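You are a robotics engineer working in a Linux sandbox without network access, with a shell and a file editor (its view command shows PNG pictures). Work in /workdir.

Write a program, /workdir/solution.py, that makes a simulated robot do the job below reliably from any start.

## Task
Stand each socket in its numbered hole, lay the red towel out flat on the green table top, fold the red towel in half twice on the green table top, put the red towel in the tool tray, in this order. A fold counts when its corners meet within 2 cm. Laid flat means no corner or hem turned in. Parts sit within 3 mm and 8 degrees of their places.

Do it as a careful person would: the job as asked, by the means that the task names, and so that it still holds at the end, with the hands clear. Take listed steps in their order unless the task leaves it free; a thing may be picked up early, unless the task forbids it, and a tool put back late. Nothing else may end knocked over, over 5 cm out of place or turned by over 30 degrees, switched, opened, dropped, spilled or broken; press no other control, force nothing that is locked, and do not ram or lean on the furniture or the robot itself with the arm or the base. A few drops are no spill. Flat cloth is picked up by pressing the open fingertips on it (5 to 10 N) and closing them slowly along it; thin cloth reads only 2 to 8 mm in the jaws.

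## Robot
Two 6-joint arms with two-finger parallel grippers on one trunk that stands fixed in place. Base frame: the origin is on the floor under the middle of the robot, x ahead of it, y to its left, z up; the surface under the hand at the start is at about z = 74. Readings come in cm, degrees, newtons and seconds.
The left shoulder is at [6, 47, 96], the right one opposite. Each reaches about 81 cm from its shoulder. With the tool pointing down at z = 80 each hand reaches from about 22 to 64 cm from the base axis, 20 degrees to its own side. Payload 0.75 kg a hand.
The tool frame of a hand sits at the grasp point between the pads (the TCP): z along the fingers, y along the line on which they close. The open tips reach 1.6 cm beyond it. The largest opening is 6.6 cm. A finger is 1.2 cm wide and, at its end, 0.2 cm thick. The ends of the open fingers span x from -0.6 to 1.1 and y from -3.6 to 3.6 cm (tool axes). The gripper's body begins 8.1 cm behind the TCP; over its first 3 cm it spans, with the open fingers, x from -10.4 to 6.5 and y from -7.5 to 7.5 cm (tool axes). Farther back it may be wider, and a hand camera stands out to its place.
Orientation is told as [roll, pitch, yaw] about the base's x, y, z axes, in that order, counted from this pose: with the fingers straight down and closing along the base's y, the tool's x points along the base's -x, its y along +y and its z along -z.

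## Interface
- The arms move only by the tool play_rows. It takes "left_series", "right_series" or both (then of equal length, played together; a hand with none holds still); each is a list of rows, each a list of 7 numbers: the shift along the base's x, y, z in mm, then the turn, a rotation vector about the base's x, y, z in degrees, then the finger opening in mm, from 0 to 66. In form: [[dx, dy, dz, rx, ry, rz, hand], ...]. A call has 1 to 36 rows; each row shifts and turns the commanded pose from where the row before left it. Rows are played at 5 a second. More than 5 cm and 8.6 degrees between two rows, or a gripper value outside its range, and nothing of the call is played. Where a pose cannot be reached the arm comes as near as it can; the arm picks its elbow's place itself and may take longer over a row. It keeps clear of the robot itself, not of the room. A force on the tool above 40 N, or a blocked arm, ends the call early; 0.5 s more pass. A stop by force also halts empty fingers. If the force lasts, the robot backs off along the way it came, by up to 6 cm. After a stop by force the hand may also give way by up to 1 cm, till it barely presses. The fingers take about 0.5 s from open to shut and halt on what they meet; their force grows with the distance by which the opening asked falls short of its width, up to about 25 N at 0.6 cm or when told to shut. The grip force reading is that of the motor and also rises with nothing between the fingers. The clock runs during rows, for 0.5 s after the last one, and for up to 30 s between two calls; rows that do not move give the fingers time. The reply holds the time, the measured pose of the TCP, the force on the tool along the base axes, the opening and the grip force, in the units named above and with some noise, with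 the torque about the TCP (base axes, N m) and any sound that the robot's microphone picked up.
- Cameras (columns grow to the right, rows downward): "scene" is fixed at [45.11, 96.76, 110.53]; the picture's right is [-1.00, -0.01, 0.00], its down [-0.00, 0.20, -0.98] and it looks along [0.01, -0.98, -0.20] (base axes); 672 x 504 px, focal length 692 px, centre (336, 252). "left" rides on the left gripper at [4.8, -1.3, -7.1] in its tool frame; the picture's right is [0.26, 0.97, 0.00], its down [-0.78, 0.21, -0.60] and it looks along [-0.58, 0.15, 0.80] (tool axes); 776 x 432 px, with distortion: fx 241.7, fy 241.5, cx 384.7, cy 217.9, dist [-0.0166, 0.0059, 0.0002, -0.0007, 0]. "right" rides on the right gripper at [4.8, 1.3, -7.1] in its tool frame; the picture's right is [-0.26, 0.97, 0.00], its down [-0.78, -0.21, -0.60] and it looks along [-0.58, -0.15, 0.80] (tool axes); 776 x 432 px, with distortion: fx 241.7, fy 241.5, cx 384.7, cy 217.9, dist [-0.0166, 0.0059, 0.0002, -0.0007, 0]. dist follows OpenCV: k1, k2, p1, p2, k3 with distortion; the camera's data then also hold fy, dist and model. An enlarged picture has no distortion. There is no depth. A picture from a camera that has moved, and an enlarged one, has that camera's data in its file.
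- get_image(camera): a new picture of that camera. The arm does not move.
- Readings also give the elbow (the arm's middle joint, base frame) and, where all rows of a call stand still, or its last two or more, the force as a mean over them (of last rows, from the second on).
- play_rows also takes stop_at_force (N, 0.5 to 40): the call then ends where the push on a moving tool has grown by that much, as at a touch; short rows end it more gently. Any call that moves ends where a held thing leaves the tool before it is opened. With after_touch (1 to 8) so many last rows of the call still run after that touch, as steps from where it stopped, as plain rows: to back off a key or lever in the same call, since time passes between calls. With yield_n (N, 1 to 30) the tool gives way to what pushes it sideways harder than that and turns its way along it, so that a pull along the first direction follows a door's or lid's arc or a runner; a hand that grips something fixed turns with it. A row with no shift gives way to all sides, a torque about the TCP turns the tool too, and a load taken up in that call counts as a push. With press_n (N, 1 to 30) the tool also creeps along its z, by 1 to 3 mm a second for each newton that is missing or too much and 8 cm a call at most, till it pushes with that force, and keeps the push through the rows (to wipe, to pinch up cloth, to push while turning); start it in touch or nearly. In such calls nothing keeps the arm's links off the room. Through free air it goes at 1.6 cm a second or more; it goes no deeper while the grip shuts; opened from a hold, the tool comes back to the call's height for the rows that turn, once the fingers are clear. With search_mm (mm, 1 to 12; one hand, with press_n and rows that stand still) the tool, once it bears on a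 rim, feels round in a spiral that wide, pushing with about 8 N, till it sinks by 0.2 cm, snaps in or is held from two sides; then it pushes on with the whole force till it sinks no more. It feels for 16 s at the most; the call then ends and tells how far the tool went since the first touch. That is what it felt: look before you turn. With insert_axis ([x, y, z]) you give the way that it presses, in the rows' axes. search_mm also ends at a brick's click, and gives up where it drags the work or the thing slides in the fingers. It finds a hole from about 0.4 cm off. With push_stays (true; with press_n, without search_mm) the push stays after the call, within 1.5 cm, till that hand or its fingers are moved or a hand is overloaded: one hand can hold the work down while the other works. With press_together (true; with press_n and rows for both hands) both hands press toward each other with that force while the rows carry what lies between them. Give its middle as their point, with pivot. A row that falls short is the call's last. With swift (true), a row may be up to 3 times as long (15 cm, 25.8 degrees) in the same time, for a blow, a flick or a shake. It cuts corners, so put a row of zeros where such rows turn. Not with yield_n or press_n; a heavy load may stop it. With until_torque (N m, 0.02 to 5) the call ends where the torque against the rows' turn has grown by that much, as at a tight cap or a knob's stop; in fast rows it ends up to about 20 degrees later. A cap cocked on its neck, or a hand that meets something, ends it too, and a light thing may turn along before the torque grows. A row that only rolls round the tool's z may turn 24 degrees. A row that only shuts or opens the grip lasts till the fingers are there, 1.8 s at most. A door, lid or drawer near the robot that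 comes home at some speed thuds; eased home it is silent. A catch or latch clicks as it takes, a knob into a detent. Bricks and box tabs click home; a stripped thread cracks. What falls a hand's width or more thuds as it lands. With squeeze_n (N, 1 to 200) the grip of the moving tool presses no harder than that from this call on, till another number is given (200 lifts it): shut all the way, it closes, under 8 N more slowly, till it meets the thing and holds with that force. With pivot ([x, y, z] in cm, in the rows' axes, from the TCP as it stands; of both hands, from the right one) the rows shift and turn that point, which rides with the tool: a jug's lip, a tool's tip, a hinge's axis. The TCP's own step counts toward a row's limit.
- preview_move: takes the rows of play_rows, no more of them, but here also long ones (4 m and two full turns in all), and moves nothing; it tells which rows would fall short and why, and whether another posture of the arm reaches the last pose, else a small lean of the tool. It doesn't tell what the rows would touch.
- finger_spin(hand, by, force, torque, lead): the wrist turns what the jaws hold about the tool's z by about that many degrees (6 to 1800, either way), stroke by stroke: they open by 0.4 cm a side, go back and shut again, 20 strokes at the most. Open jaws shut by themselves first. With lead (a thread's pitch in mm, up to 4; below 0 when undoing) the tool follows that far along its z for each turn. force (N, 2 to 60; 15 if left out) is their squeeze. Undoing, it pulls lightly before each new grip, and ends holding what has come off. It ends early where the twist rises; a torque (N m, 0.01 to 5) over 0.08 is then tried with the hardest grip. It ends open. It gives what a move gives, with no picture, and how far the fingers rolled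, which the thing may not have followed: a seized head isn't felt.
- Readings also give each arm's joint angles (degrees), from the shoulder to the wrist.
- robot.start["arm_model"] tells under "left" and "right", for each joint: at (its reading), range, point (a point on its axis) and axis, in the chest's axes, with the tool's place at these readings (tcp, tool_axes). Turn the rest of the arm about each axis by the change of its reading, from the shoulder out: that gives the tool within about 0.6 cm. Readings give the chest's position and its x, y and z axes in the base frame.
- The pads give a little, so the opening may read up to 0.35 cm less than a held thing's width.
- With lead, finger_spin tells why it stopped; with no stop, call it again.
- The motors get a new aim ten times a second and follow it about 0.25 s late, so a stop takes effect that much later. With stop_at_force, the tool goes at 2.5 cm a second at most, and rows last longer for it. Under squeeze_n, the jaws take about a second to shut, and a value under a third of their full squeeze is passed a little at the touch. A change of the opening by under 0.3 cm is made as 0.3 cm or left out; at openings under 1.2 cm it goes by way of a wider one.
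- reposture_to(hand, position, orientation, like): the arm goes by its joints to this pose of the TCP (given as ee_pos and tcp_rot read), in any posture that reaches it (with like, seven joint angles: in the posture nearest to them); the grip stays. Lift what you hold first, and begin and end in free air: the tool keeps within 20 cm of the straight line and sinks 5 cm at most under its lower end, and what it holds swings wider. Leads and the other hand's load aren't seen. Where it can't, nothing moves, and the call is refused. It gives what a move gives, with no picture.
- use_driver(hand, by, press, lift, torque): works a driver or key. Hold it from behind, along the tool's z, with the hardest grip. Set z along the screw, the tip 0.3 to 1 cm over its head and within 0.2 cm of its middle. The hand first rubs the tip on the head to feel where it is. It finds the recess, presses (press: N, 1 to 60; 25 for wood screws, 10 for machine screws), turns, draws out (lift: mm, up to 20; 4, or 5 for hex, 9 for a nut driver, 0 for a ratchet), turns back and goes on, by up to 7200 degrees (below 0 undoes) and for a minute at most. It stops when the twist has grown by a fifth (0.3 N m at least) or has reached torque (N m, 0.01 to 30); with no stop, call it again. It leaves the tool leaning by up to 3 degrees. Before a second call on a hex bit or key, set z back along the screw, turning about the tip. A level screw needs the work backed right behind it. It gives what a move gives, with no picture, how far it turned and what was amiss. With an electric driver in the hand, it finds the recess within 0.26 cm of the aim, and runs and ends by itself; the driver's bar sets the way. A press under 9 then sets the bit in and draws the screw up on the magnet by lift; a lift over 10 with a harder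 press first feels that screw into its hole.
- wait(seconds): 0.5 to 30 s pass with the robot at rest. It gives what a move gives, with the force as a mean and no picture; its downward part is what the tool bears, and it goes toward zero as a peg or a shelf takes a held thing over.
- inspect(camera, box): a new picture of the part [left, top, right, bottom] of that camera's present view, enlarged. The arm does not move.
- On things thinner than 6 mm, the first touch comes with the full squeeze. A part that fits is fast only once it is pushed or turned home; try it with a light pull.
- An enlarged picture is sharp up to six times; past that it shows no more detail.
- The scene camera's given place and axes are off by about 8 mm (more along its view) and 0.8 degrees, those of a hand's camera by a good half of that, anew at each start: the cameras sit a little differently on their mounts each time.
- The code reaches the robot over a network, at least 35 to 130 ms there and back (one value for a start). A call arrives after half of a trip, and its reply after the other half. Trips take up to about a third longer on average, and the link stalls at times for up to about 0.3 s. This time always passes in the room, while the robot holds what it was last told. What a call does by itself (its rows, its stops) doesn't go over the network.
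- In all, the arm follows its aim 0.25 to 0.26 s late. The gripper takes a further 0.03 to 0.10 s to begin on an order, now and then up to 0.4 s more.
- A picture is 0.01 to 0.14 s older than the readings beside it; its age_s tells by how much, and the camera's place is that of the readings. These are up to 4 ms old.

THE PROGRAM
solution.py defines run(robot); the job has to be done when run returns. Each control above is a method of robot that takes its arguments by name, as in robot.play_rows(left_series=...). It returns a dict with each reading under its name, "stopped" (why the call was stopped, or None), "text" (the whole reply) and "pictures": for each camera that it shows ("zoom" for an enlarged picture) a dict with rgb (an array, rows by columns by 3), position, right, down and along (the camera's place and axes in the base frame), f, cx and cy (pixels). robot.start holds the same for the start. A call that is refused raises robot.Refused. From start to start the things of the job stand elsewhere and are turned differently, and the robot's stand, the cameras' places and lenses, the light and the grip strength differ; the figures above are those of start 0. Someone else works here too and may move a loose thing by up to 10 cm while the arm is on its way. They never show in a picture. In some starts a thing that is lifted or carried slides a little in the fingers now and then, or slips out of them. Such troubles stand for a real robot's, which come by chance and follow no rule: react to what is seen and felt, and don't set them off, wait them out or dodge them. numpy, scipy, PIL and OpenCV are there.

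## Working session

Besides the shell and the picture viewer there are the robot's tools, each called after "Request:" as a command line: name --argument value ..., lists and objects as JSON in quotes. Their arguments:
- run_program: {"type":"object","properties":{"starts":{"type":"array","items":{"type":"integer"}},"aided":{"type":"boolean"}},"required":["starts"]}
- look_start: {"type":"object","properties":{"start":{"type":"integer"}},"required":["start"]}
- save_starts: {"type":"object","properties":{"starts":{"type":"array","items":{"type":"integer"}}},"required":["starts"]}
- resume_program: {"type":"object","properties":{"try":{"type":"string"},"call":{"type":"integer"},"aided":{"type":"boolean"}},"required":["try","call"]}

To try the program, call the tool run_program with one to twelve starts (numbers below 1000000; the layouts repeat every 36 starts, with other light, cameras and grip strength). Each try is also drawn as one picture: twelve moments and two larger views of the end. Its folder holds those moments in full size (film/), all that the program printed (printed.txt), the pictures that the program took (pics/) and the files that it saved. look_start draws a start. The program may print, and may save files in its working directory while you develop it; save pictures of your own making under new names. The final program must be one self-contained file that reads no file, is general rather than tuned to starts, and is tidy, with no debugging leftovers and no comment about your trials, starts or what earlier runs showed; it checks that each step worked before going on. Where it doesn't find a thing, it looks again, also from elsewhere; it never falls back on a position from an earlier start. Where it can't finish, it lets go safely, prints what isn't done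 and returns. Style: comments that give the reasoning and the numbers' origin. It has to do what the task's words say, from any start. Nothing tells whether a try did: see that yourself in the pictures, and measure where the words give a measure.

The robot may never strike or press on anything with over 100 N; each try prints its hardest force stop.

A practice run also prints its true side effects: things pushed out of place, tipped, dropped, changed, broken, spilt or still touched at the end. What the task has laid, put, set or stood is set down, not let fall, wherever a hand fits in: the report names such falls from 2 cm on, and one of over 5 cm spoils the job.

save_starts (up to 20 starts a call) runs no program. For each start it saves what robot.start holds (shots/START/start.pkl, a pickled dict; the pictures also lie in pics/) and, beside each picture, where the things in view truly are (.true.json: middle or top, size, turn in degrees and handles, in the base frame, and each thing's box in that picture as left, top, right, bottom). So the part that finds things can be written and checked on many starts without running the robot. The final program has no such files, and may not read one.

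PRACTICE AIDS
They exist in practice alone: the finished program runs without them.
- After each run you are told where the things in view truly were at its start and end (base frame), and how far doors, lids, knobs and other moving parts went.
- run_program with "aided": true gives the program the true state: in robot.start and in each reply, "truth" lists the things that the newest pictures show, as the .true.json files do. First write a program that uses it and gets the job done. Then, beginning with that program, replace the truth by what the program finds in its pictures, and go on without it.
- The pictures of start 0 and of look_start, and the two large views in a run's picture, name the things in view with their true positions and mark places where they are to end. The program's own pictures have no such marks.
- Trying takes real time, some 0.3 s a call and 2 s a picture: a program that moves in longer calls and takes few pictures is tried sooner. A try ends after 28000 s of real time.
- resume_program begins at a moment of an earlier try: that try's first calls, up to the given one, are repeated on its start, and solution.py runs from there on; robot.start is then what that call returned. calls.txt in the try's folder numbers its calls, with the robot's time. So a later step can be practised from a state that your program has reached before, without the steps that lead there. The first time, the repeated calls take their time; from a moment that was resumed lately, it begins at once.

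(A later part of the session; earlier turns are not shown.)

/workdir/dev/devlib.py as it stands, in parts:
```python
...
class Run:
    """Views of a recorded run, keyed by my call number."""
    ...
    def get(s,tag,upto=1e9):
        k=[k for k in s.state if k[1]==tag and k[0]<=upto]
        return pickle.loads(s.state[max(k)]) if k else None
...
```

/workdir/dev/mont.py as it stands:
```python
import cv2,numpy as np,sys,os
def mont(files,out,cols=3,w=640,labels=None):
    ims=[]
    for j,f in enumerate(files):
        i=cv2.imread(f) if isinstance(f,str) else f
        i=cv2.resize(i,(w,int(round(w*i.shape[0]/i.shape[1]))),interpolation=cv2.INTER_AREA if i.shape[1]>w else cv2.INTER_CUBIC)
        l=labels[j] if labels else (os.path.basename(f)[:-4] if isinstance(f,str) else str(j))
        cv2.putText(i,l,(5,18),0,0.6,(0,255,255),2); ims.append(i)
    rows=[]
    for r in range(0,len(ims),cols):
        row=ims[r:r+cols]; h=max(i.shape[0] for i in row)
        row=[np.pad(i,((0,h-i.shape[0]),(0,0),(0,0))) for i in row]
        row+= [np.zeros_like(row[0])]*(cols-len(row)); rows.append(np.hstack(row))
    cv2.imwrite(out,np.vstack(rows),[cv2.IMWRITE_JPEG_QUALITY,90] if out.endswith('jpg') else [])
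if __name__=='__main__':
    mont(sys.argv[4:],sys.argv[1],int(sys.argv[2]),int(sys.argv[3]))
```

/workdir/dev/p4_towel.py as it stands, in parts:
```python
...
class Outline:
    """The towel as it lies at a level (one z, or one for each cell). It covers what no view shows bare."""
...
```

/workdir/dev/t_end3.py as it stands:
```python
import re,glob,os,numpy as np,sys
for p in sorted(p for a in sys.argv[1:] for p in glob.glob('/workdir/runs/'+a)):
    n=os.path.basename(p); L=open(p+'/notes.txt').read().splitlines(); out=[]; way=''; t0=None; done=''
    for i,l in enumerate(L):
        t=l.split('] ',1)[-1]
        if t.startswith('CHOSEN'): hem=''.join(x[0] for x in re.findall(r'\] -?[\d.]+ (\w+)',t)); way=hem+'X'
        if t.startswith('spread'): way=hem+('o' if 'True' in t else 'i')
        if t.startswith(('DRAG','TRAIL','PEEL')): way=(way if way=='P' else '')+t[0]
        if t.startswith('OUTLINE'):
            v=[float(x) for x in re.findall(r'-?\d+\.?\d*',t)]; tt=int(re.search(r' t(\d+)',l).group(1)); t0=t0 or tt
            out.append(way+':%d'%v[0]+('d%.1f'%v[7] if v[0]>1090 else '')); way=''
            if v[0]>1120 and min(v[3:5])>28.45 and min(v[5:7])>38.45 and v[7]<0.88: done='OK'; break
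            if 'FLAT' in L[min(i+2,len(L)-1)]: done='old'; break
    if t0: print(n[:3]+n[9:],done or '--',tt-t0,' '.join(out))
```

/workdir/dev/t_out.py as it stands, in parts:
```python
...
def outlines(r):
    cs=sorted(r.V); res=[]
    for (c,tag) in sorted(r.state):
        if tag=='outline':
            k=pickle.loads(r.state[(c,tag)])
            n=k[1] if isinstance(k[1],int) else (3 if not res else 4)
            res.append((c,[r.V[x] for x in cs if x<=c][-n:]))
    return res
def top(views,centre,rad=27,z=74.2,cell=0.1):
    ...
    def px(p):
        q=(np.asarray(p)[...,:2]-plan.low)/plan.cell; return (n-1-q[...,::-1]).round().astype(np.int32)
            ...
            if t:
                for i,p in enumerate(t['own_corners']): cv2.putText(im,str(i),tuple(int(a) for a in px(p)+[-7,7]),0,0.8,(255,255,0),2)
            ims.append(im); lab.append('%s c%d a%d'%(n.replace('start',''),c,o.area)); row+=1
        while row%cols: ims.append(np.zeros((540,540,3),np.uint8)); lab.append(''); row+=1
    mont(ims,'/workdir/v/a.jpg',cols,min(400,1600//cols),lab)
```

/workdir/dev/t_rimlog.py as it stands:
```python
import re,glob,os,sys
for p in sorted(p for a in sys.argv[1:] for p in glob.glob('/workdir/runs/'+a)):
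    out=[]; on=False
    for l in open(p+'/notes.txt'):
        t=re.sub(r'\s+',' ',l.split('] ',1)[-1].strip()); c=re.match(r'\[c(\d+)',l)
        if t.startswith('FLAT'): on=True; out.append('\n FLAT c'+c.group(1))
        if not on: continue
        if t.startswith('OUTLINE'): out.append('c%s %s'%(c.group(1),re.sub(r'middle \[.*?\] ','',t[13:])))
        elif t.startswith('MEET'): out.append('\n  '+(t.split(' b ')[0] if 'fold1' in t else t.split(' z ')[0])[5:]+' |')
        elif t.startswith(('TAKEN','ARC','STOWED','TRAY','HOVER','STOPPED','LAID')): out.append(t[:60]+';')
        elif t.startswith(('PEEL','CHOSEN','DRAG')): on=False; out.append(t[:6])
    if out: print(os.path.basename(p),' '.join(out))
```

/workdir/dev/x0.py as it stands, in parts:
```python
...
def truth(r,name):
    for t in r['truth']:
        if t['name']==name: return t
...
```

Request:
run_program --starts '[165,166,167,168,169,170,171,172,173,174,176,177]' --aided true

```text
start 165: the program ran to its end; ended at 708 s after 432 calls; force stops 0; side effects: none; picture: runs/061_start165/film.png
truly, at the start (base frame, cm): socket block middle [74.5, -46.3, 75.3], turned -56.0 degrees; thirteen millimetre socket middle [48.5, -53.9, 76.3], turned -88.0 degrees; seventeen millimetre socket middle [37.5, -38.7, 76.3], turned -88.0 degrees; nineteen millimetre socket middle [43.3, -46.5, 76.3], turned -88.0 degrees; twenty-two millimetre socket middle [38.0, -54.2, 76.3], turned -88.0 degrees; twenty-seven millimetre socket middle [48.0, -38.9, 76.3], turned -88.0 degrees; red towel middle [51.7, -19.0, 75.7], its own corners [[46.7, -18.4, 74.1], [47.8, -31.5, 77.6], [60.1, -30.1, 74.1], [58.4, -5.5, 74.1]], 31% lying open; green table top top [60.0, 7.7, 74.0],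 turned 90.0 degrees; tray top [43.3, -47.0, 74.4], turned -88.0 degrees; tool tray middle [43.3, -47.0, 75.1], turned -88.0 degrees
truly, at the end (base frame, cm): socket block middle [72.6, -46.5, 75.3], turned -54.0 degrees; thirteen millimetre socket middle [67.5, -38.2, 76.9], turned -98.0 degrees; seventeen millimetre socket middle [69.9, -41.5, 76.9], turned -47.0 degrees; nineteen millimetre socket middle [72.6, -45.2, 76.9], turned -139.0 degrees; twenty-two millimetre socket middle [75.3, -49.0, 76.9], turned -26.0 degrees; twenty-seven millimetre socket middle [78.3, -53.3, 76.9], turned -147.0 degrees; red towel middle [42.5, -45.3, 74.9], its own corners [[36.5, -54.9, 74.9], [37.0, -55.2, 74.7], [36.6, -55.2, 74.5], [37.6, -55.3, 74.5]], 26% lying open; green table top top [60.0, 7.7, 74.0], turned 90.0 degrees; tray top [43.3, -46.6, 74.4], turned -88.0 degrees; tool tray middle [43.3, -46.6, 75.1], turned -88.0 degrees; folded blue t-shirt middle [45.9, 60.3, 76.9], turned -89.0 degrees; folded blue t-shirt middle [47.6, 60.8, 74.9], turned -91.0 degrees
Done: the sockets stand in their holes, and the towel lies folded in the tray.
calls 432 t 707.7 wall 1969

start 166: the program ran to its end; ended at 637 s after 411 calls; force stops 0; side effects: none; picture: runs/061_start166/film.png
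truly, at the start (base frame, cm): socket block middle [69.5, -37.4, 75.3], turned -101.0 degrees; thirteen millimetre socket middle [44.6, -53.4, 76.3], turned -90.0 degrees; seventeen millimetre socket middle [34.0, -37.9, 76.3], turned -90.0 degrees; nineteen millimetre socket middle [39.5, -45.9, 76.3], turned -90.0 degrees; twenty-two millimetre socket middle [34.1, -53.4, 76.3], turned -90.0 degrees; twenty-seven millimetre socket middle [44.5, -38.4, 76.3], turned -90.0 degrees; red towel middle [48.2, -17.2, 75.4], its own corners [[43.4, -15.9, 74.1], [41.5, -27.4, 77.6], [46.7, -28.0, 74.1], [63.3, -7.4, 74.1]], 34% lying open; green table top top [60.0, 7.7, 74.0], turned 90.0 degrees; tray top [39.5, -46.4, 74.4], turned -90.0 degrees; tool tray middle [39.5, -46.4, 75.1], turned -90.0 degrees
truly, at the end (base frame, cm): socket block middle [68.6, -37.6, 75.3], turned -101.0 degrees; thirteen millimetre socket middle [71.2, -28.2, 76.9], turned -21.0 degrees; seventeen millimetre socket middle [70.3, -32.3, 76.9], turned -153.0 degrees; nineteen millimetre socket middle [69.6, -36.6, 76.9], turned -131.0 degrees; twenty-two millimetre socket middle [68.6, -41.3, 76.9], turned -17.0 degrees; twenty-seven millimetre socket middle [67.6, -46.5, 76.9], turned -71.0 degrees; red towel middle [48.6, 3.7, 74.4], its own corners [[26.9, -7.8, 74.3], [34.7, 19.7, 74.5], [63.1, 13.6, 74.1], [65.6, -11.9, 75.0]], 87% lying open; green table top top [60.0, 7.7, 74.0], turned 90.0 degrees; tray top [39.5, -46.4, 74.4], turned -90.0 degrees; tool tray middle [39.5, -46.4, 75.1], turned -90.0 degrees; folded blue t-shirt middle [45.9, 60.3, 76.9], turned -89.0 degrees; folded blue t-shirt middle [47.6, 60.8, 74.9], turned -91.0 degrees
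Stopped: time. Not done: lay the towel out flat; fold the towel twice; put the towel in the tray.
calls 411 t 636.6 wall 1790

start 167: the program ran to its end; ended at 607 s after 391 calls; force stops 0; side effects: none; picture: runs/061_start167/film.png
truly, at the start (base frame, cm): socket block middle [58.4, -51.8, 75.3], turned -81.0 degrees; thirteen millimetre socket middle [44.1, -54.0, 76.3], turned -89.0 degrees; seventeen millimetre socket middle [33.3, -38.7, 76.3], turned -89.0 degrees; nineteen millimetre socket middle [39.0, -46.6, 76.3], turned -89.0 degrees; twenty-two millimetre socket middle [33.6, -54.2, 76.3], turned -89.0 degrees; twenty-seven millimetre socket middle [43.8, -39.0, 76.3], turned -89.0 degrees; red towel middle [49.6, -16.8, 75.6], its own corners [[45.5, -17.1, 74.1], [45.3, -28.1, 77.6], [55.1, -27.3, 74.1], [55.7, -2.7, 74.1]], 31% lying open; green table top top [60.0, 7.7, 74.0], turned 90.0 degrees; tray top [39.0, -47.1, 74.4], turned -89.0 degrees; tool tray middle [39.0, -47.1, 75.1], turned -89.0 degrees
truly, at the end (base frame, cm): socket block middle [57.1, -50.6, 75.3], turned -79.0 degrees; thirteen millimetre socket middle [56.0, -40.8, 76.9], turned -31.0 degrees; seventeen millimetre socket middle [56.8, -45.0, 76.9], turned -168.0 degrees; nineteen millimetre socket middle [57.7, -49.3, 76.9], turned -42.0 degrees; twenty-two millimetre socket middle [58.5, -54.1, 76.9], turned -7.0 degrees; twenty-seven millimetre socket middle [59.5, -59.1, 76.9], turned -166.0 degrees; red towel middle [42.0, -9.2, 75.3], its own corners [[43.5, -26.1, 74.2], [45.3, -24.1, 74.1], [43.8, -8.8, 74.1], [40.3, -7.3, 74.3]], 28% lying open; green table top top [60.0, 7.7, 74.0], turned 90.0 degrees; tray top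 [39.0, -47.1, 74.4], turned -89.0 degrees; tool tray middle [39.0, -47.1, 75.1], turned -89.0 degrees; folded blue t-shirt middle [45.9, 60.3, 76.9], turned -89.0 degrees; folded blue t-shirt middle [47.6, 60.8, 74.9], turned -91.0 degrees
Stopped: time. Not done: lay the towel out flat; fold the towel twice; put the towel in the tray.
calls 391 t 607.3 wall 1574

start 168: the program ran to its end; ended at 705 s after 431 calls; force stops 0; side effects: none; picture: runs/061_start168/film.png
truly, at the start (base frame, cm): socket block middle [74.1, -52.1, 75.3], turned 149.0 degrees; thirteen millimetre socket middle [45.0, -53.0, 76.3], turned -90.0 degrees; seventeen millimetre socket middle [34.5, -37.5, 76.3], turned -90.0 degrees; nineteen millimetre socket middle [40.0, -45.5, 76.3], turned -90.0 degrees; twenty-two millimetre socket middle [34.5, -53.0, 76.3], turned -90.0 degrees; twenty-seven millimetre socket middle [45.0, -38.0, 76.3], turned -90.0 degrees; red towel middle [46.8, -19.5, 75.6], its own corners [[43.1, -17.6, 74.1], [37.8, -27.5, 77.7], [42.6, -23.5, 78.1], [63.5, -12.5, 74.1]], 31% lying open; green table top top [60.0, 7.7, 74.0], turned 90.0 degrees; tray top [40.0, -46.0, 74.4], turned -90.0 degrees; tool tray middle [40.0, -46.0, 75.1], turned -90.0 degrees
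truly, at the end (base frame, cm): socket block middle [71.9, -51.6, 75.3], turned 147.0 degrees; thirteen millimetre socket middle [79.8, -57.4, 76.9], turned -41.0 degrees; seventeen millimetre socket middle [76.3, -55.1, 76.9], turned -59.0 degrees; nineteen millimetre socket middle [72.5, -52.8, 76.9], turned -48.0 degrees; twenty-two millimetre socket middle [68.4, -50.2, 76.9], turned -30.0 degrees; twenty-seven millimetre socket middle [64.1, -47.4, 76.9], turned -120.0 degrees; red towel middle [56.2, -3.0, 75.1], its own corners [[53.8, -11.2, 74.1], [59.7, -6.8, 74.1], [49.5, 3.0, 74.1], [49.7, 14.0, 74.2]], 34% lying open; green table top top [60.0, 7.7, 74.0], turned 90.0 degrees; tray top [40.0, -46.0, 74.4], turned -90.0 degrees; tool tray middle [40.0, -46.0, 75.1], turned -90.0 degrees; folded blue t-shirt middle [45.9, 60.3, 76.9], turned -89.0 degrees; folded blue t-shirt middle [47.6, 60.8, 74.9], turned -91.0 degrees
Stopped: time. Not done: lay the towel out flat; fold the towel twice; put the towel in the tray.
calls 431 t 705.0 wall 1964

start 169: the program ran to its end; ended at 778 s after 473 calls; force stops 0; side effects: none; picture: runs/061_start169/film.png
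truly, at the start (base frame, cm): socket block middle [70.9, -40.8, 75.3], turned -120.0 degrees; thirteen millimetre socket middle [43.3, -55.5, 76.3], turned -92.0 degrees; seventeen millimetre socket middle [33.4, -39.6, 76.3], turned -92.0 degrees; nineteen millimetre socket middle [38.6, -47.8, 76.3], turned -92.0 degrees; twenty-two millimetre socket middle [32.8, -55.1, 76.3], turned -92.0 degrees; twenty-seven millimetre socket middle [43.9, -40.5, 76.3], turned -92.0 degrees; red towel middle [46.3, -17.1, 75.6], its own corners [[41.7, -17.2, 74.1], [40.2, -28.3, 77.6], [47.1, -27.2, 74.1], [59.1, -7.0, 74.1]], 29% lying open; green table top top [60.0, 7.7, 74.0], turned 90.0 degrees; tray top [38.6, -48.3, 74.4], turned -92.0 degrees; tool tray middle [38.6, -48.3, 75.1], turned -92.0 degrees
truly, at the end (base frame, cm): socket block middle [68.9, -41.3, 75.3], turned -124.0 degrees; thirteen millimetre socket middle [75.0, -33.7, 76.9], turned 3.0 degrees; seventeen millimetre socket middle [72.6, -37.1, 76.9], turned -43.0 degrees; nineteen millimetre socket middle [70.2, -40.8, 76.9], turned -137.0 degrees; twenty-two millimetre socket middle [67.4, -44.7, 76.9], turned -3.0 degrees; twenty-seven millimetre socket middle [64.5, -49.0, 76.9], turned -62.0 degrees; red towel middle [38.0, -47.1, 74.8], its own corners [[31.3, -56.3, 75.3], [31.7, -56.7, 75.1], [31.4, -56.5, 75.0], [31.4, -56.7, 74.8]], 26% lying open; green table top top [60.0, 7.7, 74.0], turned 90.0 degrees; tray top [38.6, -48.4, 74.4], turned -92.0 degrees; tool tray middle [38.6, -48.4, 75.1], turned -92.0 degrees; folded blue t-shirt middle [45.9, 60.3, 76.9], turned -89.0 degrees; folded blue t-shirt middle [47.6, 60.8, 74.9], turned -91.0 degrees
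Done: the sockets stand in their holes, and the towel lies folded in the tray.
calls 473 t 777.5 wall 2140

start 170: the program ran to its end; ended at 738 s after 461 calls; force stops 0; side effects: none; picture: runs/061_start170/film.png
truly, at the start (base frame, cm): socket block middle [70.8, -45.9, 75.3], turned 99.0 degrees; thirteen millimetre socket middle [45.1, -54.9, 76.3], turned -89.0 degrees; seventeen millimetre socket middle [34.4, -39.5, 76.3], turned -89.0 degrees; nineteen millimetre socket middle [40.0, -47.4, 76.3], turned -89.0 degrees; twenty-two millimetre socket middle [34.6, -55.0, 76.3], turned -89.0 degrees; twenty-seven millimetre socket middle [44.9, -39.9, 76.3], turned -89.0 degrees; red towel middle [48.3, -17.0, 75.8], its own corners [[43.9, -16.9, 74.1], [41.1, -28.2, 77.1], [50.3, -23.2, 74.1], [55.2, -2.7, 74.1]], 26% lying open; green table top top [60.0, 7.7, 74.0], turned 90.0 degrees; tray top [40.0, -47.9, 74.4], turned -89.0 degrees; tool tray middle [40.0, -47.9, 75.1], turned -89.0 degrees
truly, at the end (base frame, cm): socket block middle [70.3, -45.8, 75.3], turned 100.0 degrees; thirteen millimetre socket middle [71.3, -55.5, 76.9], turned -49.0 degrees; seventeen millimetre socket middle [70.6, -51.3, 76.9], turned -47.0 degrees; nineteen millimetre socket middle [69.8, -47.0, 76.9], turned -39.0 degrees; twenty-two millimetre socket middle [69.0, -42.2, 76.9], turned -27.0 degrees; twenty-seven millimetre socket middle [68.1, -37.1, 76.9], turned -122.0 degrees; red towel middle [39.4, -47.4, 74.8], its own corners [[32.7, -55.2, 75.1], [32.9, -56.8, 75.2], [32.8, -56.9, 75.1], [32.9, -57.0, 74.5]], 26% lying open; green table top top [60.0, 7.7, 74.0], turned 90.0 degrees; tray top [40.0, -47.7, 74.4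], turned -89.0 degrees; tool tray middle [40.0, -47.7, 75.1], turned -89.0 degrees; folded blue t-shirt middle [45.9, 60.3, 76.9], turned -89.0 degrees; folded blue t-shirt middle [47.6, 60.8, 74.9], turned -91.0 degrees
Done: the sockets stand in their holes, and the towel lies folded in the tray.
calls 461 t 737.9 wall 2000

start 171: the program ran to its end; ended at 668 s after 426 calls; force stops 0; side effects: none; picture: runs/061_start171/film.png
truly, at the start (base frame, cm): socket block middle [70.3, -41.6, 75.3], turned 78.0 degrees; thirteen millimetre socket middle [43.8, -54.6, 76.3], turned -90.0 degrees; seventeen millimetre socket middle [33.2, -39.1, 76.3], turned -90.0 degrees; nineteen millimetre socket middle [38.8, -47.1, 76.3], turned -90.0 degrees; twenty-two millimetre socket middle [33.3, -54.6, 76.3], turned -90.0 degrees; twenty-seven millimetre socket middle [43.7, -39.6, 76.3], turned -90.0 degrees; red towel middle [54.9, -19.5, 75.8], its own corners [[50.6, -15.1, 74.1], [46.2, -27.5, 77.7], [49.6, -23.8, 77.8], [67.3, -15.3, 74.1]], 27% lying open; green table top top [60.0, 7.7, 74.0], turned 90.0 degrees; tray top [38.8, -47.6, 74.4], turned -90.0 degrees; tool tray middle [38.8, -47.6, 75.1], turned -90.0 degrees
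truly, at the end (base frame, cm): socket block middle [69.9, -41.7, 75.3], turned 77.0 degrees; thirteen millimetre socket middle [67.1, -51.0, 76.9], turned -41.0 degrees; seventeen millimetre socket middle [68.0, -47.0, 76.9], turned -169.0 degrees; nineteen millimetre socket middle [69.0, -42.6, 76.9], turned -139.0 degrees; twenty-two millimetre socket middle [70.1, -38.0, 76.9], turned 11.0 degrees; twenty-seven millimetre socket middle [71.2, -32.9, 76.9], turned -141.0 degrees; red towel middle [38.3, -45.5, 74.8], its own corners [[31.5, -55.4, 74.6], [31.6, -55.0, 74.5], [31.7, -54.9, 75.1], [32.1, -55.1, 74.8]], 26% lying open; green table top top [60.0, 7.7, 74.0], turned 90.0 degrees; tray top [38.8, -47.7, 74.4], turned -90.0 degrees; tool tray middle [38.8, -47.7, 75.1], turned -90.0 degrees; folded blue t-shirt middle [45.9, 60.3, 76.9], turned -89.0 degrees; folded blue t-shirt middle [47.6, 60.8, 74.9], turned -91.0 degrees
Done: the sockets stand in their holes, and the towel lies folded in the tray.
calls 426 t 668.2 wall 1924

start 172: the program ran to its end; ended at 843 s after 504 calls; force stops 0; side effects: none; picture: runs/061_start172/film.png
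truly, at the start (base frame, cm): socket block middle [69.0, -44.9, 75.3], turned 76.0 degrees; thirteen millimetre socket middle [49.2, -55.0, 76.3], turned -90.0 degrees; seventeen millimetre socket middle [38.7, -39.5, 76.3], turned -90.0 degrees; nineteen millimetre socket middle [44.2, -47.5, 76.3], turned -90.0 degrees; twenty-two millimetre socket middle [38.7, -55.0, 76.3], turned -90.0 degrees; twenty-seven millimetre socket middle [49.2, -40.0, 76.3], turned -90.0 degrees; red towel middle [46.9, -19.3, 75.6], its own corners [[43.1, -15.7, 74.1], [37.1, -27.1, 77.6], [41.8, -25.7, 75.9], [61.9, -15.6, 74.1]], 30% lying open; green table top top [60.0, 7.7, 74.0], turned 90.0 degrees; tray top [44.2, -48.0, 74.4], turned -90.0 degrees; tool tray middle [44.2, -48.0, 75.1], turned -90.0 degrees
truly, at the end (base frame, cm): socket block middle [68.2, -44.9, 75.3], turned 75.0 degrees; thirteen millimetre socket middle [65.0, -54.1, 76.9], turned -86.0 degrees; seventeen millimetre socket middle [66.1, -50.1, 76.9], turned -150.0 degrees; nineteen millimetre socket middle [67.3, -45.7, 76.9], turned -49.0 degrees; twenty-two millimetre socket middle [68.5, -41.2, 76.9], turned -47.0 degrees; twenty-seven millimetre socket middle [69.8, -36.1, 76.9], turned -123.0 degrees; red towel middle [44.1, -27.9, 75.1], its own corners [[38.7, -37.1, 76.0], [37.5, -35.6, 77.3], [37.0, -35.2, 74.5], [36.5, -35.8, 76.4]], 25% lying open; green table top top [60.0, 7.7, 74.0], turned 90.0 degrees; tray top [44.2, -47.9, 74.4], turned -90.0 degrees; tool tray middle [44.2, -47.9, 75.1], turned -90.0 degrees; folded blue t-shirt middle [45.9, 60.3, 76.9], turned -89.0 degrees; folded blue t-shirt middle [47.6, 60.8, 74.9], turned -91.0 degrees
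Stopped: time. Not done: lay the towel out flat; fold the towel twice; put the towel in the tray.
calls 504 t 843.3 wall 2333

start 173: the program ran to its end; ended at 704 s after 450 calls; force stops 0; side effects: none; picture: runs/061_start173/film.png
truly, at the start (base frame, cm): socket block middle [62.9, -51.2, 75.3], turned 99.0 degrees; thirteen millimetre socket middle [45.1, -54.2, 76.3], turned -90.0 degrees; seventeen millimetre socket middle [34.7, -38.6, 76.3], turned -90.0 degrees; nineteen millimetre socket middle [40.1, -46.7, 76.3], turned -90.0 degrees; twenty-two millimetre socket middle [34.6, -54.1, 76.3], turned -90.0 degrees; twenty-seven millimetre socket middle [45.2, -39.2, 76.3], turned -90.0 degrees; red towel middle [46.8, -17.8, 75.7], its own corners [[43.7, -14.5, 74.1], [35.4, -24.3, 77.6], [47.2, -32.4, 74.1], [61.9, -10.4, 74.1]], 36% lying open; green table top top [60.0, 7.7, 74.0], turned 90.0 degrees; tray top [40.1, -47.2, 74.4], turned -90.0 degrees; tool tray middle [40.1, -47.2, 75.1], turned -90.0 degrees
truly, at the end (base frame, cm): socket block middle [63.7, -50.0, 75.3], turned 95.0 degrees; thirteen millimetre socket middle [63.8, -59.8, 76.9], turned -73.0 degrees; seventeen millimetre socket middle [63.5, -55.6, 76.9], turned 169.0 degrees; nineteen millimetre socket middle [63.1, -51.2, 76.9], turned -53.0 degrees; twenty-two millimetre socket middle [62.8, -46.5, 76.9], turned -12.0 degrees; twenty-seven millimetre socket middle [62.4, -41.3, 76.9], turned -31.0 degrees; red towel middle [42.5, 1.6, 74.1], its own corners [[28.1, -18.8, 74.2], [55.2, -15.3, 74.1], [57.1, 20.8, 74.1], [27.5, 20.5, 74.6]], 97% lying open; green table top top [60.0, 7.7, 74.0], turned 90.0 degrees; tray top [40.1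, -47.2, 74.4], turned -90.0 degrees; tool tray middle [40.1, -47.2, 75.1], turned -90.0 degrees; folded blue t-shirt middle [45.9, 60.3, 76.9], turned -89.0 degrees; folded blue t-shirt middle [47.6, 60.8, 74.9], turned -91.0 degrees
Stopped: time. Not done: lay the towel out flat; fold the towel twice; put the towel in the tray.
calls 450 t 703.7 wall 1901

start 174: the program ran to its end; ended at 493 s after 318 calls; force stops 0; side effects: none; picture: runs/061_start174/film.png
truly, at the start (base frame, cm): socket block middle [73.4, -47.4, 75.3], turned -149.0 degrees; thirteen millimetre socket middle [45.6, -54.9, 76.3], turned -89.0 degrees; seventeen millimetre socket middle [34.9, -39.5, 76.3], turned -89.0 degrees; nineteen millimetre socket middle [40.5, -47.5, 76.3], turned -89.0 degrees; twenty-two millimetre socket middle [35.1, -55.0, 76.3], turned -89.0 degrees; twenty-seven millimetre socket middle [45.4, -39.9, 76.3], turned -89.0 degrees; red towel middle [49.6, -17.1, 75.7], its own corners [[45.0, -16.1, 74.1], [45.7, -28.9, 77.6], [56.9, -27.4, 74.1], [55.6, -3.6, 74.1]], 30% lying open; green table top top [60.0, 7.7, 74.0], turned 90.0 degrees; tray top [40.5, -48.0, 74.4], turned -89.0 degrees; tool tray middle [40.5, -48.0, 75.1], turned -89.0 degrees
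truly, at the end (base frame, cm): socket block middle [71.8, -47.9, 75.3], turned -141.0 degrees; thirteen millimetre socket middle [79.9, -42.3, 76.9], turned -21.0 degrees; seventeen millimetre socket middle [76.6, -44.9, 76.9], turned -33.0 degrees; nineteen millimetre socket middle [73.2, -47.7, 76.9], turned -41.0 degrees; twenty-two millimetre socket middle [69.5, -50.7, 76.9], turned -29.0 degrees; twenty-seven millimetre socket middle [65.3, -54.0, 76.9], turned -69.0 degrees; red towel middle [40.2, -46.4, 74.7], its own corners [[33.7, -55.4, 75.3], [33.6, -55.9, 74.9], [33.9, -56.3, 74.8], [34.1, -56.3, 74.5]], 26% lying open; green table top top [60.0, 7.7, 74.0], turned 90.0 degrees; tray top [40.5, -48.0, 74.4], turned -89.0 degrees; tool tray middle [40.5, -48.0, 75.1], turned -89.0 degrees; folded blue t-shirt middle [45.9, 60.3, 76.9], turned -89.0 degrees; folded blue t-shirt middle [47.6, 60.8, 74.9], turned -91.0 degrees
Done: the sockets stand in their holes, and the towel lies folded in the tray.
calls 318 t 492.9 wall 1222

start 176: the program ran to its end; ended at 503 s after 325 calls; force stops 0; side effects: none; picture: runs/061_start176/film.png
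truly, at the start (base frame, cm): socket block middle [71.6, -46.9, 75.3], turned 38.0 degrees; thirteen millimetre socket middle [45.3, -53.3, 76.3], turned -91.0 degrees; seventeen millimetre socket middle [35.1, -37.6, 76.3], turned -91.0 degrees; nineteen millimetre socket middle [40.5, -45.7, 76.3], turned -91.0 degrees; twenty-two millimetre socket middle [34.8, -53.1, 76.3], turned -91.0 degrees; twenty-seven millimetre socket middle [45.6, -38.3, 76.3], turned -91.0 degrees; red towel middle [46.9, -18.4, 75.8], its own corners [[41.9, -17.7, 74.1], [43.7, -30.7, 77.6], [51.8, -27.4, 74.1], [52.9, -7.7, 74.1]], 29% lying open; green table top top [60.0, 7.7, 74.0], turned 90.0 degrees; tray top [40.4, -46.2, 74.4], turned -91.0 degrees; tool tray middle [40.4, -46.2, 75.1], turned -91.0 degrees
truly, at the end (base frame, cm): socket block middle [70.1, -47.6, 75.3], turned 37.0 degrees; thirteen millimetre socket middle [61.9, -52.9, 76.9], turned -118.0 degrees; seventeen millimetre socket middle [65.2, -50.4, 76.9], turned -163.0 degrees; nineteen millimetre socket middle [68.8, -47.7, 76.9], turned -51.0 degrees; twenty-two millimetre socket middle [72.6, -44.9, 76.9], turned -38.0 degrees; twenty-seven millimetre socket middle [76.8, -41.7, 76.9], turned -143.0 degrees; red towel middle [39.7, -44.3, 74.8], its own corners [[33.2, -54.0, 74.9], [33.5, -54.2, 74.9], [33.4, -54.2, 74.7], [33.2, -53.8, 74.5]], 26% lying open; green table top top [60.0, 7.7, 74.0], turned 90.0 degrees; tray top [40.5, -46.0, 74.4], turned -91.0 degrees; tool tray middle [40.5, -46.0, 75.1], turned -91.0 degrees; folded blue t-shirt middle [45.9, 60.3, 76.9], turned -89.0 degrees; folded blue t-shirt middle [47.6, 60.8, 74.9], turned -91.0 degrees
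Done: the sockets stand in their holes, and the towel lies folded in the tray.
calls 325 t 503.3 wall 1319

start 177: the program ran to its end; ended at 615 s after 391 calls; force stops 0; side effects: none; picture: runs/061_start177/film.png
truly, at the start (base frame, cm): socket block middle [68.8, -44.8, 75.3], turned -124.0 degrees; thirteen millimetre socket middle [47.3, -55.3, 76.3], turned -92.0 degrees; seventeen millimetre socket middle [37.3, -39.5, 76.3], turned -92.0 degrees; nineteen millimetre socket middle [42.5, -47.6, 76.3], turned -92.0 degrees; twenty-two millimetre socket middle [36.8, -55.0, 76.3], turned -92.0 degrees; twenty-seven millimetre socket middle [47.8, -40.3, 76.3], turned -92.0 degrees; red towel middle [53.5, -19.0, 75.7], its own corners [[49.7, -20.4, 74.1], [47.7, -30.1, 77.6], [59.2, -31.3, 74.1], [62.8, -9.8, 74.1]], 31% lying open; green table top top [60.0, 7.7, 74.0], turned 90.0 degrees; tray top [42.5, -48.1, 74.4], turned -92.0 degrees; tool tray middle [42.5, -48.1, 75.1], turned -92.0 degrees
truly, at the end (base frame, cm): socket block middle [68.4, -44.8, 75.3], turned -124.0 degrees; thirteen millimetre socket middle [74.5, -37.2, 76.9], turned -24.0 degrees; seventeen millimetre socket middle [72.1, -40.5, 76.9], turned -43.0 degrees; nineteen millimetre socket middle [69.7, -44.2, 76.9], turned -135.0 degrees; twenty-two millimetre socket middle [67.0, -48.2, 76.9], turned -33.0 degrees; twenty-seven millimetre socket middle [64.1, -52.6, 76.9], turned -82.0 degrees; red towel middle [42.9, 1.3, 74.1], its own corners [[28.2, -18.9, 74.1], [54.6, -13.9, 74.1], [57.6, 21.3, 74.2], [28.0, 20.7, 74.2]], 100% lying open; green table top top [60.0, 7.7, 74.0], turned 90.0 degrees; tray top [42.5, -48.1, 74.4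], turned -92.0 degrees; tool tray middle [42.5, -48.1, 75.1], turned -92.0 degrees; folded blue t-shirt middle [45.9, 60.3, 76.9], turned -89.0 degrees; folded blue t-shirt middle [47.6, 60.8, 74.9], turned -91.0 degrees
Stopped: time. Not done: lay the towel out flat; fold the towel twice; put the towel in the tray.
calls 391 t 614.7 wall 1659
```

```bash
cd /workdir/dev; python3 t_end3.py '061_*' | cut -c1-400; sed -i "s/'HOVER','STOPPED','LAID')/'HOVER','STOPPED','LAID','SIGHTS','CORNER','BAND')/" t_rimlog.py; python3 t_rimlog.py '061_*' | sed 's/TRAY \[[^]]*\]; //; s/STOWED[^;]*;/STOWED;/' | cut -c1-420
```

```text
061165 OK 310 :345 D:628 D:735 12o:1149d1.3 03i:1162d1.1 03i:1160d1.2 12o:1112d0.8 03i:1136d0.8
061166 -- 458 :379 D:423 13o:576 02i:600 D:628 D:639 N2o:887 D:1119d1.0 31o:685 10i:806 D:1072 3No:1020
061167 OK 281 :343 D:651 D:795 12o:1116d2.0 03X:1116d1.5 03i:1125d1.3 03i:1141d1.2 12o:1135d0.8
061168 OK 187 :331 D:411 N3o:605 N3i:1008 12o:1142d0.8
061169 OK 382 :323 :392 :384 D:544 23o:933 30i:1103d1.5 12o:1146d1.0 03i:1159d1.4 12X:1156d1.1 12o:1115d1.0 30i:1122d0.7
061170 OK 388 :279 D:435 D:647 12o:887 D:905 12o:839 1Ni:862 NNi:814 12o:1073 03i:1144d0.6
061171 OK 330 :299 D:313 N3o:765 30i:1038 10i:905 23X:892 23X:898 23o:1128d0.6 12i:1136d0.8
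061172 OK 430 :331 D:293 NNo:447 0No:442 1Ni:437 D:496 N3o:796 12i:1120d1.2 12i:1117d1.3 03o:1133d0.5
061173 -- 458 :392 D:414 23o:1048 23o:885 30i:1026 N2o:1048 N3i:1037 23i:1090 30i:1102d3.3 N2X:1084 30i:1128d1.6
061174 OK 112 :330 D:698 D:767 12o:1144d0.9
061176 OK 161 :318 D:545 D:751 12o:1113d1.8 03i:1159d0.4
061177 -- 449 :338 D:684 D:665 12o:1115d5.7 03i:1137d4.1 03i:1133d4.4 23i:1029 32i:1077 30i:1116d3.7 N2o:1099d2.3 03i:1159d2.7
061_start165 
 FLAT c345 c374 562 [14.28 14.81] [38.2 38.81] 0.50 1 over [ 1.89 -7.48 2.51 7.32] 
  fold1 a [-0.6 0. ] [-0.7 -0.4] | TAKEN [ 0.12 -0.13] 76.71 0.20 33.00; BAND 0.00; LAID [-33.15 -1.7 ] 77.80 -33.12 0.20; SIGHTS 1.50 2.40 rise -1.31; CORNER 3.01 -6.60; LAID [-33.67 -1.51] 77.79 -33.73 0.20; SIGHTS 1.50 2.40 rise -1.32; CORNER 3.04 -6.45; LAID [-34.25 -1.66] 77.73 -34.38 0.20; SIGHTS 1.80 2.10 rise -0.41; CORNER 2.24 -6.45; ARC [1.04 0.72] 77.01 0.96 0.55 0.20; c413 278 [14.73 15.06] [18.58 18.88] 
  fold2 a [-0.6 -0.3] [ 0.4 -0.3] b [-0.5 0.1] [0.5 0.1] max 0.67 | TAKEN [0.05 0.9 ] 76.95 0.38 33.10; BAND 0.00; STOWED; 
  stow a [-0.5 0.3] [ 1. -0.1] b [-1.1 0.4] [0.4 0. ] max 1.17 | c430 297 [15.04 14.55] [20.12 20.32] 0.48 beyond -1.86 None
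061_start167 
 FLAT c309 c338 544 [14.15 14.94] [37.82 38.1 ] 1.77 None over [ 1.41 -6.75 2.12 8.17] 
  fold1 a [-0.4 0.9] [2.7 1. ] | c344 530 [14.44 14.9 ] [37.89 38.36] 4.65 None DRAG l
061_start168 
 FLAT c289 c318 559 [14.84 14.59] [37.52 38.68] 0.47 1 over [ 1.22 -7.03 2.38 7.51] 
  fold1 a [-0.2 2.3] [-0.5 0.1] | TAKEN [0.13 0.24] 76.70 0.24 33.40; BAND 0.00; LAID [-33.46 -1.29] 77.82 -33.52 0.24; SIGHTS 1.65 2.25 rise -0.86; CORNER 2.61 -6.90; ARC [1.66 0.11] 77.12 1.74 0.10 0.24; c343 267 [14.81 15.14] [17.28 18.85] 0.74 None over [ 2.69 -7.32 2.86 7.82] 
  fold2 a [-3.4 0.7] [1.7 2.7] b [-1.7 -0.5] [3.4 1.5] max 3.72 | c349 273 [14.54 15.6 ] [17.47 18.9 ] 0.59 2 PEEL r
061_start169 
 FLAT c386 c415 561 [14.11 14.86] [38.28 39.29] 0.44 1 over [ 1.79 -7.31 2.64 7.53] 
  fold1 a [-0.6 -0.2] [-0.5 -0.7] | TAKEN [0.13 0.04] 76.61 0.22 32.10; BAND 0.00; LAID [-33.09 -1.42] 78.04 -33.12 0.21; SIGHTS 1.26 2.30 rise -1.53; CORNER 3.14 -6.79; LAID [-33.86 -1.37] 77.87 -33.86 0.21; SIGHTS 1.35 2.22 rise -1.25; CORNER 2.88 -6.77; LAID [-34.31 -1.29] 77.96 -34.34 0.21; SIGHTS 1.92 1.92 rise 0.00; CORNER 1.92 -6.73; ARC [0.59 0.38] 77.08 0.64 0.27 0.19; c454 277 [14.9 14.68] [18.9 18.68] 0.41
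  fold2 a [-0.4 0.3] [ 0.1 -0.3] b [-0.2 0.4] [ 0.3 -0.2] max 0.50 | TAKEN [0.16 0.59] 76.63 0.40 31.80; BAND 0.00; STOWED; 
  stow a [-0.4 0.4] [ 0. -0.2] b [-0.1 0.4] [ 0.3 -0.2] max 0.57 | c471 296 [15.04 14.72] [19.93 20.03] 0.39 beyond -2.48 2
061_start170 
 FLAT c374 c403 566 [14.47 14.99] [38.55 38.51] 0.74 1 over [ 1.89 -7.41 2.14 7.58] 
  fold1 a [-0.5 -0.3] [-0.1 -0.6] | TAKEN [0.18 0.04] 76.62 0.23 33.10; BAND 0.00; LAID [-33.52 -1.39] 77.88 -33.36 0.23; SIGHTS 1.80 2.40 rise -0.88; CORNER 2.78 -6.90; ARC [1.7 0.09] 77.08 1.75 0.10 0.23; c428 277 [14.96 14.85] [18.78 18.51] 0.67 2 over [ 2.82 -7.1 2.22 7.74] 
  fold2 a [-0.5 -0.3] [0.1 0.5] b [-0.4 -0.7] [0.2 0.1] max 0.81 | TAKEN [0.03 0.53] 76.68 0.32 33.00; BAND 0.88; c442 263 [15.13 14.57] [17.93 17.41] 0.51 2 over [ 1.91 -7.05 1.17 7.5 ] 
  stow a [-0.5 0.5] [0.1 0. ] b [-0.4 0.7] [0.2 0.2] max 0.81 | TAKEN [0.06 0.15] 76.68 0.38 32.70; BAND 0.08; STOWED; 
  stow a [-0.2 1.6] [ 0.1 -0.1] b [-0.2 1.8] [0.1 0.1] max 1.81 | c459 293 [14.91 14.65] [19.87 19.94] 0.39 beyond -3.30 2
061_start171 
 FLAT c353 c382 565 [14.31 15.03] [38.28 38.78] 0.48 1 over [ 1.76 -7.49 2.56 7.53] 
  fold1 a [0.2 0.8] [0.7 0.1] | TAKEN [0.22 0.12] 76.63 0.23 32.30; BAND 0.04; LAID [-33.32 -1.47] 77.94 -33.26 0.23; SIGHTS 0.90 1.50 rise -0.84; CORNER 1.87 -8.25; ARC [ 0.66 -1.18] 77.10 0.73 -1.25 0.23; c407 277 [15.25 14.49] [18.61 18.99] 0.72 2 over [ 2.51 -8.27 1.92 6.21] 
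  fold2 a [ 0. -0.2] [0.5 0.2] b [-0.7 0.1] [-0.2 0.5] max 0.76 | TAKEN [ 0.1 -1.12] 76.68 0.39 33.30; BAND 0.00; STOWED; 
  stow a [-0.1 -0.4] [ 0.4 -0.2] b [-0.6 -0.3] [-0.1 -0.1] max 0.67 | c424 302 [14.93 14.91] [20.45 20.09] 0.35 beyond -1.10 None
061_start172 
 FLAT c427 c456 560 [14.82 14.31] [38.5 38.21] 0.58 1 over [ 1.54 -7.09 2.19 7.21] 
  fold1 a [ 0.2 -1.2] [ 0.7 -0.2] | TAKEN [0.18 0.05] 76.73 0.24 20.80; BAND 0.00; LAID [-33.5 -1.47] 77.79 -33.52 0.24; SIGHTS 1.65 1.35 rise 0.40; CORNER 1.33 -7.05; LAID [-32.43 -1.41] 77.80 -32.45 0.24; SIGHTS 2.55 2.84 rise -0.42; CORNER 2.99 -7.35; LAID [-32.94 -1.47] 77.79 -33.04 0.24; SIGHTS 2.25 2.25 rise -0.00; CORNER 2.25 -7.20; ARC [ 1.4 -0.05] 77.17 1.37 -0.20 0.24; c496 276 [14.75 15.37] [18.44 18.93] 1
  fold2 a [ 1.2 -1.5] [-0.5 -0.6] b [ 2.2 -1.3] [ 0.5 -0.4] max 2.56 | c502 285 [14.66 16.19] [18.24 19.34] 1.58 None
061_start174 
 FLAT c237 c267 575 [14.55 15.21] [38.31 39.46] 0.94 1 over [ 1.71 -7.15 2.86 8.02] 
  fold1 a [-0.3 0.3] [-0.2 -0.5] | TAKEN [0.29 0.35] 76.39 0.20 33.30; BAND 0.00; LAID [-33.17 -1.25] 77.82 -33.21 0.20; SIGHTS 1.95 2.85 rise -1.38; CORNER 3.54 -7.35; LAID [-34.24 -1.2 ] 77.96 -34.36 0.20; SIGHTS 1.80 1.80 rise -0.00; CORNER 1.80 -7.35; ARC [ 0.61 -0.44] 77.14 0.61 -0.35 0.20; c299 282 [15.34 14.91] [18.79 18.69] 0.59 2 over [ 1.73 -7.8 1.41 7.1 ] 
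  fold2 a [-0.2 0.8] [0.2 0. ] b [-0.6 1.2] [-0.2 0.4] max 1.34 | TAKEN [-0.18 -0.4 ] 76.46 0.37 32.80; BAND 0.00; STOWED; 
  stow a [0.1 0.5] [0.2 0. ] b [-0.4 0.9] [-0.3 0.4] max 0.98 | c316 297 [15.15 14.71] [19.75 20.18] 0.27 beyond -2.10 2
061_start176 
 FLAT c252 c281 565 [14.42 14.87] [38.7 38.7] 0.60 1 over [ 2.25 -7.58 2.25 7.29] 
  fold1 a [-0.4 -0.1] [-0.2 -0.5] | TAKEN [ 0.22 -0.01] 76.74 0.24 20.80; BAND 0.08; LAID [-33.36 -1.56] 77.85 -33.17 0.24; SIGHTS 1.35 1.95 rise -0.87; CORNER 2.35 -7.20; ARC [ 0.92 -0.26] 77.10 1.12 -0.20 0.24; c306 278 [14.99 14.69] [18.76 18.8 ] 0.58 2 over [ 2.21 -7.2 1.32 7.46] 
  fold2 a [-0.3 0. ] [-0.5 0.4] b [ 0.3 -0.4] [0.1 0. ] max 0.72 | TAKEN [0.15 0.12] 76.70 0.43 21.20; BAND 0.00; STOWED; 
  stow a [-0.3 0.2] [-0.2 0.4] b [ 0. -0.2] [0.1 0. ] max 0.50 | c323 303 [15. 14.89] [20.39 20.3 ] 0.24 beyond -1.50 None
```

```bash
cd /workdir/dev; cat > t_seq.py <<'P'
import sys
from t_out import *
ims=[];lab=[]; cols=int(sys.argv[1]); W=int(sys.argv[2])
for a in sys.argv[3:]:
    n,rg=a.split(':'); lo,hi=map(int,rg.split('-')); r=Run(n.replace('_','_start'))
    for c,views in outlines(r)[lo:hi+1]:
        o=Outline(views); im,px=top(views,o.middle); t=r.truth[c].get('red towel')
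        for i,p in enumerate(t['own_corners']): cv2.circle(im,tuple(int(a) for a in px(p)),3,(255,255,0),-1); cv2.putText(im,str(i),tuple(int(a) for a in px(p)+[4,-4]),0,0.8,(255,255,0),2)
        ims.append(im); lab.append('%s c%d a%d d%.1f'%(n[4:],c,o.area,o.dent))
mont(ims,'/workdir/v/a.jpg',cols,W,lab)
P
python3 t_seq.py 6 270 061_177:2-10 061_173:2-10 061_166:6-11
```

```text
(no output)
```

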